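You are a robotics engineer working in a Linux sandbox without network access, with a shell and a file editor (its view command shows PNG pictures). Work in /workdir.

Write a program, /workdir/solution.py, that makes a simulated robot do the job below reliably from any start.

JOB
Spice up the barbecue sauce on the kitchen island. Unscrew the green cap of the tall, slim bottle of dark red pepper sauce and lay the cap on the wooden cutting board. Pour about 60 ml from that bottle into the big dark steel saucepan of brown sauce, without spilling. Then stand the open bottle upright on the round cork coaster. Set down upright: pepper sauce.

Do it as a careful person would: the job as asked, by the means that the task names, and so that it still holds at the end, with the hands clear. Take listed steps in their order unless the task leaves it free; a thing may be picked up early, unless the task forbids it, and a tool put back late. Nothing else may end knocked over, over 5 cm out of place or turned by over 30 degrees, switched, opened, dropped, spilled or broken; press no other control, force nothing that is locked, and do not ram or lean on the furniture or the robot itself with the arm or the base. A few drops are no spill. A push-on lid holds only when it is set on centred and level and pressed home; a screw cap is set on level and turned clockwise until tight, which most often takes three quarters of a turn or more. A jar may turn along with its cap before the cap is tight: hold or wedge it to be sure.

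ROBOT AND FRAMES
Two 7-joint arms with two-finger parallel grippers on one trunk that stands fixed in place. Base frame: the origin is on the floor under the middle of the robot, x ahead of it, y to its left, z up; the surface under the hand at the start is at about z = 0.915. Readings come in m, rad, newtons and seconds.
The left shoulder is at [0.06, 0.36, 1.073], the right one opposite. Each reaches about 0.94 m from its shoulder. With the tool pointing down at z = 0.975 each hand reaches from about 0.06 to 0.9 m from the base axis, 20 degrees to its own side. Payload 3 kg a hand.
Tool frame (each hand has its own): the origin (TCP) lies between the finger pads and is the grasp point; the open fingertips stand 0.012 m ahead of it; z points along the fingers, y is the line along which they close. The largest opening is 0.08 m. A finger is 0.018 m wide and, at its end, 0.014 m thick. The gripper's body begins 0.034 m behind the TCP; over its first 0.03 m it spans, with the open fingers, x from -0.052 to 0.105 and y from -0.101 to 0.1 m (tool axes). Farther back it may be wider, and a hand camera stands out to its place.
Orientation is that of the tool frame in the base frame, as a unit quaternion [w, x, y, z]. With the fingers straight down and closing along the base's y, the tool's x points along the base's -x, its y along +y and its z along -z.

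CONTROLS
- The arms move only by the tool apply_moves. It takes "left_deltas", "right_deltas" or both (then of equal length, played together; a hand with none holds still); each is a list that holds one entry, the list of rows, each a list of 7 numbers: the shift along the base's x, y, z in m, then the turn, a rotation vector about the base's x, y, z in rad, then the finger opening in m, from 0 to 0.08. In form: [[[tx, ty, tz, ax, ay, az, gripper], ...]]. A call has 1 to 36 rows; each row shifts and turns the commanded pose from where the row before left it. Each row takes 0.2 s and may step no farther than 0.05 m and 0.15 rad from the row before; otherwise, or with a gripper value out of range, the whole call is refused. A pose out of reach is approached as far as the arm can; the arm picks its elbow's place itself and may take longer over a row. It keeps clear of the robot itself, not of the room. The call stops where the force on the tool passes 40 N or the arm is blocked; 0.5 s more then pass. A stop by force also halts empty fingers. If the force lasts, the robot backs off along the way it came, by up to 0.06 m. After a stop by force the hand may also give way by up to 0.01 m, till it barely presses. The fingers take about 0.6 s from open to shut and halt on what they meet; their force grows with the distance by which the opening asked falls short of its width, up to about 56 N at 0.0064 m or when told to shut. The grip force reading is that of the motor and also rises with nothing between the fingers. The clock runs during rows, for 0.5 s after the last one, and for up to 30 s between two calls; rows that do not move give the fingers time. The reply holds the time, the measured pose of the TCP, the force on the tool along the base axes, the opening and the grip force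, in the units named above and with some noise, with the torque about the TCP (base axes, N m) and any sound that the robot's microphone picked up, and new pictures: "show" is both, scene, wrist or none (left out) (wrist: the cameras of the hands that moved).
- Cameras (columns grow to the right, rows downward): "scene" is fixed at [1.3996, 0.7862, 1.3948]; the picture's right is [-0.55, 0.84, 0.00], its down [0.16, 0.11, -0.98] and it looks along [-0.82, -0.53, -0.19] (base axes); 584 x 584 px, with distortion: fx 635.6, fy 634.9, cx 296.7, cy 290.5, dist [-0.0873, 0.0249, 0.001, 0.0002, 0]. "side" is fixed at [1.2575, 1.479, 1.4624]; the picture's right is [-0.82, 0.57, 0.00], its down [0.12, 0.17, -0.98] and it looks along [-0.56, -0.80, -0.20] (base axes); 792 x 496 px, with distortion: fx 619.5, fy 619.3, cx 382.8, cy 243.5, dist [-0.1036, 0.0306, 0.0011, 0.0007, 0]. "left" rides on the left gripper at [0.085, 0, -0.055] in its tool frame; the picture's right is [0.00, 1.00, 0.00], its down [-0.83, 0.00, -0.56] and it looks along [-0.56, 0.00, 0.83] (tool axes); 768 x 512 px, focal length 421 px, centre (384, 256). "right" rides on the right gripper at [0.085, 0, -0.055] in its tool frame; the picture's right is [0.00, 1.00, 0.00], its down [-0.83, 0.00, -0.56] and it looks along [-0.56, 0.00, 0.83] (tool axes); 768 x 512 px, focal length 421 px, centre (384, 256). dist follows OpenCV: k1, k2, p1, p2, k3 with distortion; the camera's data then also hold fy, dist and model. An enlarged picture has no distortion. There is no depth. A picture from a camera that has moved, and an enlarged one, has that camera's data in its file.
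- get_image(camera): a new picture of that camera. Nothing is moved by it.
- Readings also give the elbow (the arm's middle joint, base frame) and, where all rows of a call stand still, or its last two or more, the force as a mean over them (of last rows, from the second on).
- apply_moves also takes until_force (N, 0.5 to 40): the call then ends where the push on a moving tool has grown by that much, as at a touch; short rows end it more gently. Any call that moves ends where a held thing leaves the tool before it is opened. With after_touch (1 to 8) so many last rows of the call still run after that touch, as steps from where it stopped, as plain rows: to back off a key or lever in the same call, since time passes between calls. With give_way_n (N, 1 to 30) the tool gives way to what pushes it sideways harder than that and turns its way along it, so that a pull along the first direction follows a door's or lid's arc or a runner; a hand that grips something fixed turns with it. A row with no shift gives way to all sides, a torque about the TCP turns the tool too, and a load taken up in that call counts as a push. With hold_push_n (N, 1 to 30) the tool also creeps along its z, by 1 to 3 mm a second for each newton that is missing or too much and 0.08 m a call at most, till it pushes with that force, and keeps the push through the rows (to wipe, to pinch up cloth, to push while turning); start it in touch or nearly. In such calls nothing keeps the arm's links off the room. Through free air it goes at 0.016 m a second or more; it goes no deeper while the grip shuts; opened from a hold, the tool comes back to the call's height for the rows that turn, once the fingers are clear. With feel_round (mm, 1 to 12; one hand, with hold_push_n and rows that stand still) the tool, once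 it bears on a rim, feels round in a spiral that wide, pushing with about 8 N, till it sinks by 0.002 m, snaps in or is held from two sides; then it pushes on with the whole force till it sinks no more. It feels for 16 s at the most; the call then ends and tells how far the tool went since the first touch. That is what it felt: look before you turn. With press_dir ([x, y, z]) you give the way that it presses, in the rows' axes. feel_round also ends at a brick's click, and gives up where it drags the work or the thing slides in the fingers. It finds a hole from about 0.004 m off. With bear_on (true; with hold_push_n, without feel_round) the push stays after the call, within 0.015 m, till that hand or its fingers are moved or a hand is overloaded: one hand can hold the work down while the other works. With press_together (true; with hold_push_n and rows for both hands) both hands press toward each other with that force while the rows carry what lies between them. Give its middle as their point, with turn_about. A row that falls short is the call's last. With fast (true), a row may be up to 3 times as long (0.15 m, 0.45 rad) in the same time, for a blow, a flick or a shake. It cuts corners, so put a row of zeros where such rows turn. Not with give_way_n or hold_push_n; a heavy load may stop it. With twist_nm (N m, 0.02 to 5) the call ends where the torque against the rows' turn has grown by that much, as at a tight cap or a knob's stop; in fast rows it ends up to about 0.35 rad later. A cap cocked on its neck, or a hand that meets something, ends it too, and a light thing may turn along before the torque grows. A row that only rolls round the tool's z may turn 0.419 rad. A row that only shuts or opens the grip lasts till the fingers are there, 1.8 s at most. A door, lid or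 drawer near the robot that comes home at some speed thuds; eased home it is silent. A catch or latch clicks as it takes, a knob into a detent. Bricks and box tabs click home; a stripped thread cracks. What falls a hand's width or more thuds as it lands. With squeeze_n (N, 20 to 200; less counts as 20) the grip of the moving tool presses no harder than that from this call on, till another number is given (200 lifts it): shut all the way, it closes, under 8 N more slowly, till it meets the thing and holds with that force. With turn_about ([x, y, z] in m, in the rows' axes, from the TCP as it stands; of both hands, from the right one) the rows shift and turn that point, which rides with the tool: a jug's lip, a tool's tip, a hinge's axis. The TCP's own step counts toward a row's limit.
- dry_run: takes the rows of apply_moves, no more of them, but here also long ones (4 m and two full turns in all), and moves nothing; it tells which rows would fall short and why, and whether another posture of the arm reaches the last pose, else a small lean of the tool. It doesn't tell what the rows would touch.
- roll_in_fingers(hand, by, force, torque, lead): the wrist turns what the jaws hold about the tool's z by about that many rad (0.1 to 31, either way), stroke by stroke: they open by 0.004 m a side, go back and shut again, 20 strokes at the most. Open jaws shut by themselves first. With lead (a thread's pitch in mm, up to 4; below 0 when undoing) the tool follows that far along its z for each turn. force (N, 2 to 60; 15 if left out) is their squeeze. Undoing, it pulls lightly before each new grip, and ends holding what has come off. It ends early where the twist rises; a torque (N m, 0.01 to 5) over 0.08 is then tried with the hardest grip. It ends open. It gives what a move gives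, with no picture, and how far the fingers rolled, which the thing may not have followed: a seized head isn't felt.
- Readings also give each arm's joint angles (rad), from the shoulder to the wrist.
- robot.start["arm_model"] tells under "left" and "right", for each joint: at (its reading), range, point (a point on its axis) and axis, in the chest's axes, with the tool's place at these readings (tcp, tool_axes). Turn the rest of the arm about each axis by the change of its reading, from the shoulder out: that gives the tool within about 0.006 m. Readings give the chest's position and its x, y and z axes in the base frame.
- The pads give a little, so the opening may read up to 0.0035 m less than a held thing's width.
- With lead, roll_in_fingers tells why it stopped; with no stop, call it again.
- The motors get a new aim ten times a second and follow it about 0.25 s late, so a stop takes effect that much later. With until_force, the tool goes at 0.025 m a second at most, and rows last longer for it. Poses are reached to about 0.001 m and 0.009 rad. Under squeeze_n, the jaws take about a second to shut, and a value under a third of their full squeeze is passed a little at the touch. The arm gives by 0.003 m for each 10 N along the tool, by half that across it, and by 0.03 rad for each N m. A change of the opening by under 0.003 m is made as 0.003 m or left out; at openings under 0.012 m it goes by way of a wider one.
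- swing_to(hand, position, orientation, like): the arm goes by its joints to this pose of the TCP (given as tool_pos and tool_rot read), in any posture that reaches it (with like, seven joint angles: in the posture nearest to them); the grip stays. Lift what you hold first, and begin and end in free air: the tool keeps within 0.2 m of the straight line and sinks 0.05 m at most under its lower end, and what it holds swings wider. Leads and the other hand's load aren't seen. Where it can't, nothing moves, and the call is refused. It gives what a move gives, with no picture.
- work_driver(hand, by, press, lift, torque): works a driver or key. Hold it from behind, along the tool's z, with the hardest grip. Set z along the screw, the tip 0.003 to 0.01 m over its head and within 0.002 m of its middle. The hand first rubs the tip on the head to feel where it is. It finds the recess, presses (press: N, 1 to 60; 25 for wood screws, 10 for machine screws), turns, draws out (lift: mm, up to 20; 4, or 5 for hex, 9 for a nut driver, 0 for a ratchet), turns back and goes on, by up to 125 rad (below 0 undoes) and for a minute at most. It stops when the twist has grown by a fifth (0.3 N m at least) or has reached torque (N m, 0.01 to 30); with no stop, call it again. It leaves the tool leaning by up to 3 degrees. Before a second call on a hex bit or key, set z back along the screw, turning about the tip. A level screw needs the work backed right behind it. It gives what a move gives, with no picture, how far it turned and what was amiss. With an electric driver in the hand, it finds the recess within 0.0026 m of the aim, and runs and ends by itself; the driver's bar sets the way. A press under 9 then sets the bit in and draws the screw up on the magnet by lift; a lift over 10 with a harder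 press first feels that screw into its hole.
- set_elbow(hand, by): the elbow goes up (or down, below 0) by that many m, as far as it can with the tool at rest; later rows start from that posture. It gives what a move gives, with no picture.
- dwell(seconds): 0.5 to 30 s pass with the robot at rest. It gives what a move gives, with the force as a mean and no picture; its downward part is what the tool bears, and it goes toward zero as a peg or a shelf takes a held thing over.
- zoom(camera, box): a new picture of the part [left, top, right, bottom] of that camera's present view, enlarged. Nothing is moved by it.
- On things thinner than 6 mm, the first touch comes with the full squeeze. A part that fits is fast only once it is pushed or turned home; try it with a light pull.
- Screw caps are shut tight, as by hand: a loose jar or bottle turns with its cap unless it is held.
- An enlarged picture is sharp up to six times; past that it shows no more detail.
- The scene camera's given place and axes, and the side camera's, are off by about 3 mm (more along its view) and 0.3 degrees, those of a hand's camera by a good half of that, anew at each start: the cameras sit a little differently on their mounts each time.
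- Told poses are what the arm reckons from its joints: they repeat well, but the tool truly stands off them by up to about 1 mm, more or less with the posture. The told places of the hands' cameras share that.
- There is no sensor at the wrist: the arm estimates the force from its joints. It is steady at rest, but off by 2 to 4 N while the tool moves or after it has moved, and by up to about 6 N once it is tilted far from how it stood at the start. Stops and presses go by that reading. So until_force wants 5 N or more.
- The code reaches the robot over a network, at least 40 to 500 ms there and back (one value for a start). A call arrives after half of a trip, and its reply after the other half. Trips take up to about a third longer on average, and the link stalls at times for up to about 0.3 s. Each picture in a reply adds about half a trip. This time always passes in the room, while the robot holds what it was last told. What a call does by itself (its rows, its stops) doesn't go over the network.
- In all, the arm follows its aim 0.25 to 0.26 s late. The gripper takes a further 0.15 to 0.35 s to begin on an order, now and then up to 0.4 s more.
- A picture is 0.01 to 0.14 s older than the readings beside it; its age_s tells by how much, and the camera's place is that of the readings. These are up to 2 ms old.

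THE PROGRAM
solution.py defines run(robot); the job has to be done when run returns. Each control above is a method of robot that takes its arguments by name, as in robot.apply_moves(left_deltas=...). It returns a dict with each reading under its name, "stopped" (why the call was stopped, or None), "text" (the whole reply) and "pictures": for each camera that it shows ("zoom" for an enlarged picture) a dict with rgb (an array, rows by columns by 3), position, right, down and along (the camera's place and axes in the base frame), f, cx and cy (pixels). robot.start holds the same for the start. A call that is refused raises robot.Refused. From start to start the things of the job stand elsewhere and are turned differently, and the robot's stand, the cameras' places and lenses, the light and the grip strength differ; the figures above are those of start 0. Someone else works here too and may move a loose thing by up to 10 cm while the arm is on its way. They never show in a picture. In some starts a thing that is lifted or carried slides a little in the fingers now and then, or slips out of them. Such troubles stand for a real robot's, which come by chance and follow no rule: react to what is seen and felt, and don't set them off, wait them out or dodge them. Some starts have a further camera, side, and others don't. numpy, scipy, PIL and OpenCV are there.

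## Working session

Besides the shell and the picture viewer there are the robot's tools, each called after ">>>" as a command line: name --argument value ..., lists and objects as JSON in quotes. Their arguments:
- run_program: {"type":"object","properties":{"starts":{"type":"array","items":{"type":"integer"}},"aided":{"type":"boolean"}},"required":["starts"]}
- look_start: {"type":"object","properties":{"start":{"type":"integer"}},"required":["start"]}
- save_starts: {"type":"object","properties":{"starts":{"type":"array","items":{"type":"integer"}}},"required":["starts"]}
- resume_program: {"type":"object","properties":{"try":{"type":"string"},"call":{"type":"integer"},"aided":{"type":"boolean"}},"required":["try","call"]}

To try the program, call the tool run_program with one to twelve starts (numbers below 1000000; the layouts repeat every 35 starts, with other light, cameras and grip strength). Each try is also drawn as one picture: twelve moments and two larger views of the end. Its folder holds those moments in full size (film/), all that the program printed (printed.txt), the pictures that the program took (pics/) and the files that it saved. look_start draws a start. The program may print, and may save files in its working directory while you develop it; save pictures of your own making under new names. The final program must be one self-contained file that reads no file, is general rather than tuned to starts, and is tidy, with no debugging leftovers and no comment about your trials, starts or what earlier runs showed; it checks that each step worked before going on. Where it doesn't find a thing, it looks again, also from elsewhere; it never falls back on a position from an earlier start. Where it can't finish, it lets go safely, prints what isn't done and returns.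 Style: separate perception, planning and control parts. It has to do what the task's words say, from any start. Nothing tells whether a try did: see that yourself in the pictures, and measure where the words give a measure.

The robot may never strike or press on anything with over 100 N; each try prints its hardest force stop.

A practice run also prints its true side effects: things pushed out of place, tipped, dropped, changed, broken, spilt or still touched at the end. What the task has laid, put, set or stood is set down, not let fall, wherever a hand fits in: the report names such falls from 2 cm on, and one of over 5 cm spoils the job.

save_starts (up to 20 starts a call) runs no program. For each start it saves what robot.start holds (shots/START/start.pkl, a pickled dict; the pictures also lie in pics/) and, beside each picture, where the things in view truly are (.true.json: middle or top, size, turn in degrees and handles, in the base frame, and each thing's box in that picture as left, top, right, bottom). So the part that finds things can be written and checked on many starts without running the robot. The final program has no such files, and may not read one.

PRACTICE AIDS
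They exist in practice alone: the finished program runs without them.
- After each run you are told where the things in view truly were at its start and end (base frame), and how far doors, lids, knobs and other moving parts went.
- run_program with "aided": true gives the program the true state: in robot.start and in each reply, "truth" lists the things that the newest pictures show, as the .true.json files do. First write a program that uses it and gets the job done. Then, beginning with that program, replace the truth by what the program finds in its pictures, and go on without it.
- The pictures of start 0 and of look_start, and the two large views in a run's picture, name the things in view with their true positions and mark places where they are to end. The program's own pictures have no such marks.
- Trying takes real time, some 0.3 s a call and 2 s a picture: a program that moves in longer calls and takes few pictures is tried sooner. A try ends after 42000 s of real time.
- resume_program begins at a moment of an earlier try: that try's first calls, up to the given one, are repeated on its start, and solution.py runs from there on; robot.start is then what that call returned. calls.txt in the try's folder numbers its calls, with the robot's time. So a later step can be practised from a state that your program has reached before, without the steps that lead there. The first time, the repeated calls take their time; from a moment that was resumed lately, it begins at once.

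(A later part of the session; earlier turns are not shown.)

View /workdir/my/check032a.png

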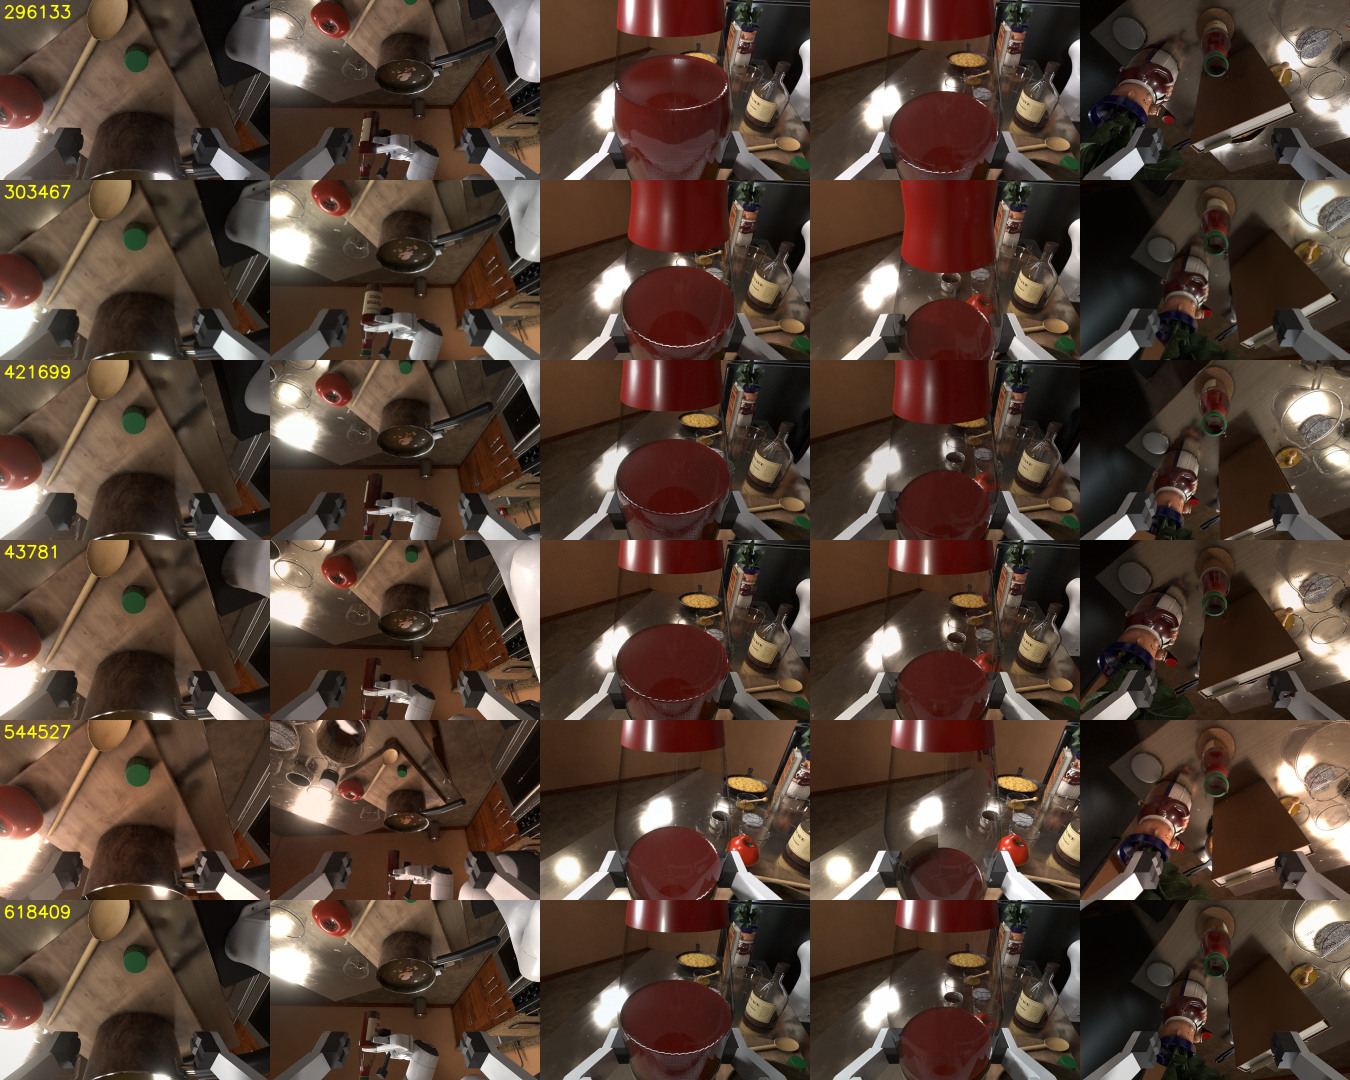

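View /workdir/my/check032b.png

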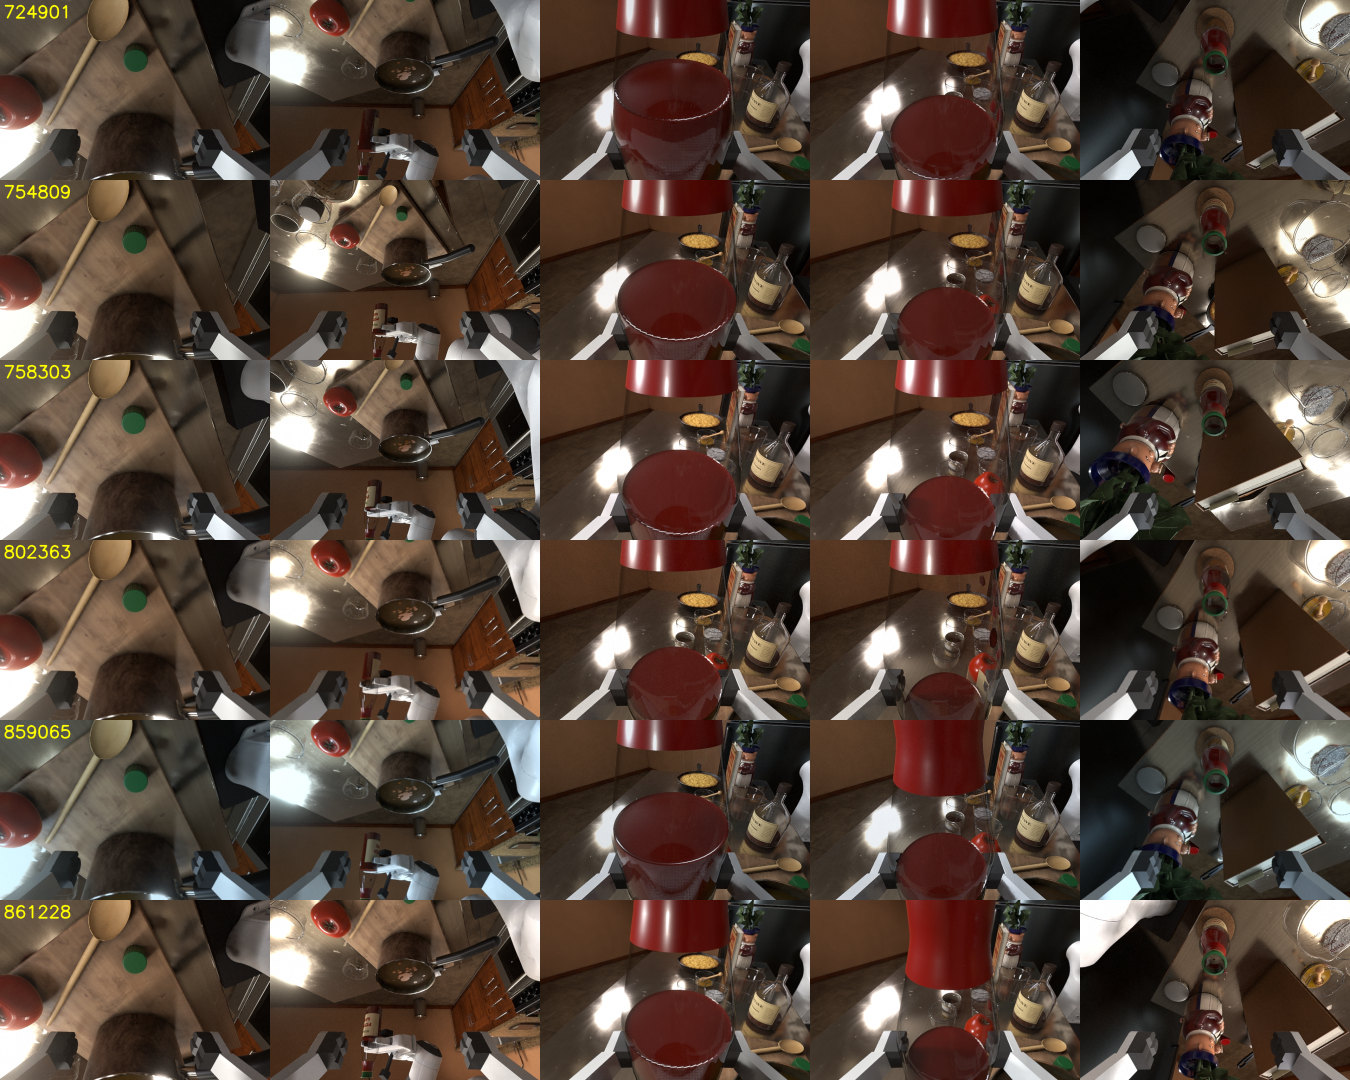

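View /workdir/runs/032_start861228/film.png

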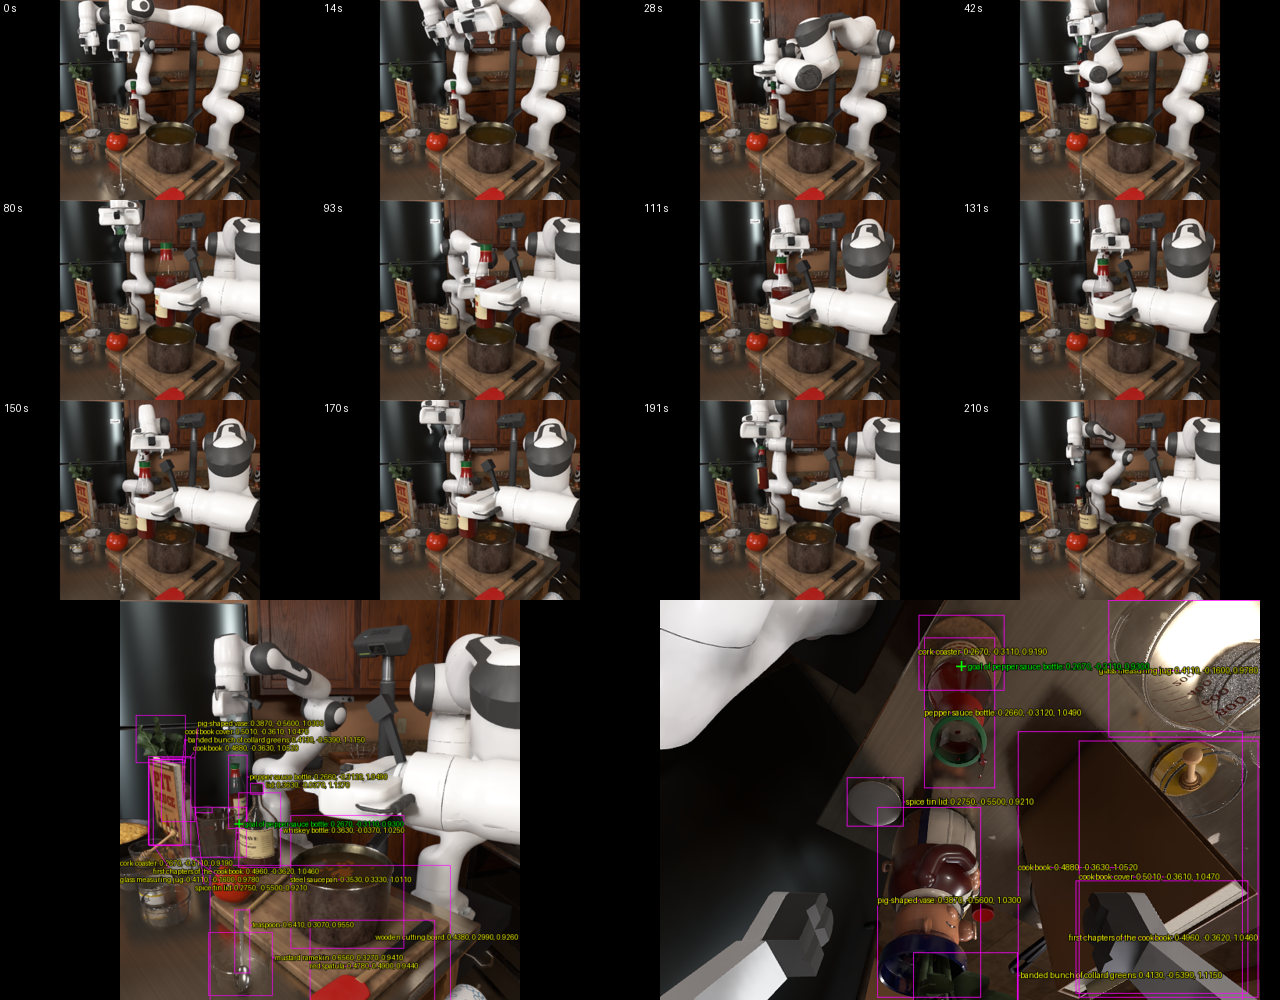

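```bash
cd /workdir && cmp solution.py runs/032_start861228/solution.py && echo "same as tried"; grep -n -E "open\(|pickle|truth|imwrite|imread|print\(|  # |^def run" solution.py; python -m pyflakes solution.py 2>&1 | head -5; grep -L "^Poured" runs/03[12]_*/printed.txt; grep -l -E "Stopped|Still" runs/03[12]_*/printed.txt
```

```text
same as tried
31:GAUGE_SCALE = 1.11e6  # millilitres for each cubic metre that the sauce is seen to fill
853:                print(f"Poured {full - volume:.0f} ml.")
956:def run(robot):
968:        print(f"Stopped: {why}. Not done: {', '.join(name for name, _ in to_do)}.")
972:            print(f"Still holding on, so as to drop nothing: {why}.")
python3.13: No module named pyflakes
```

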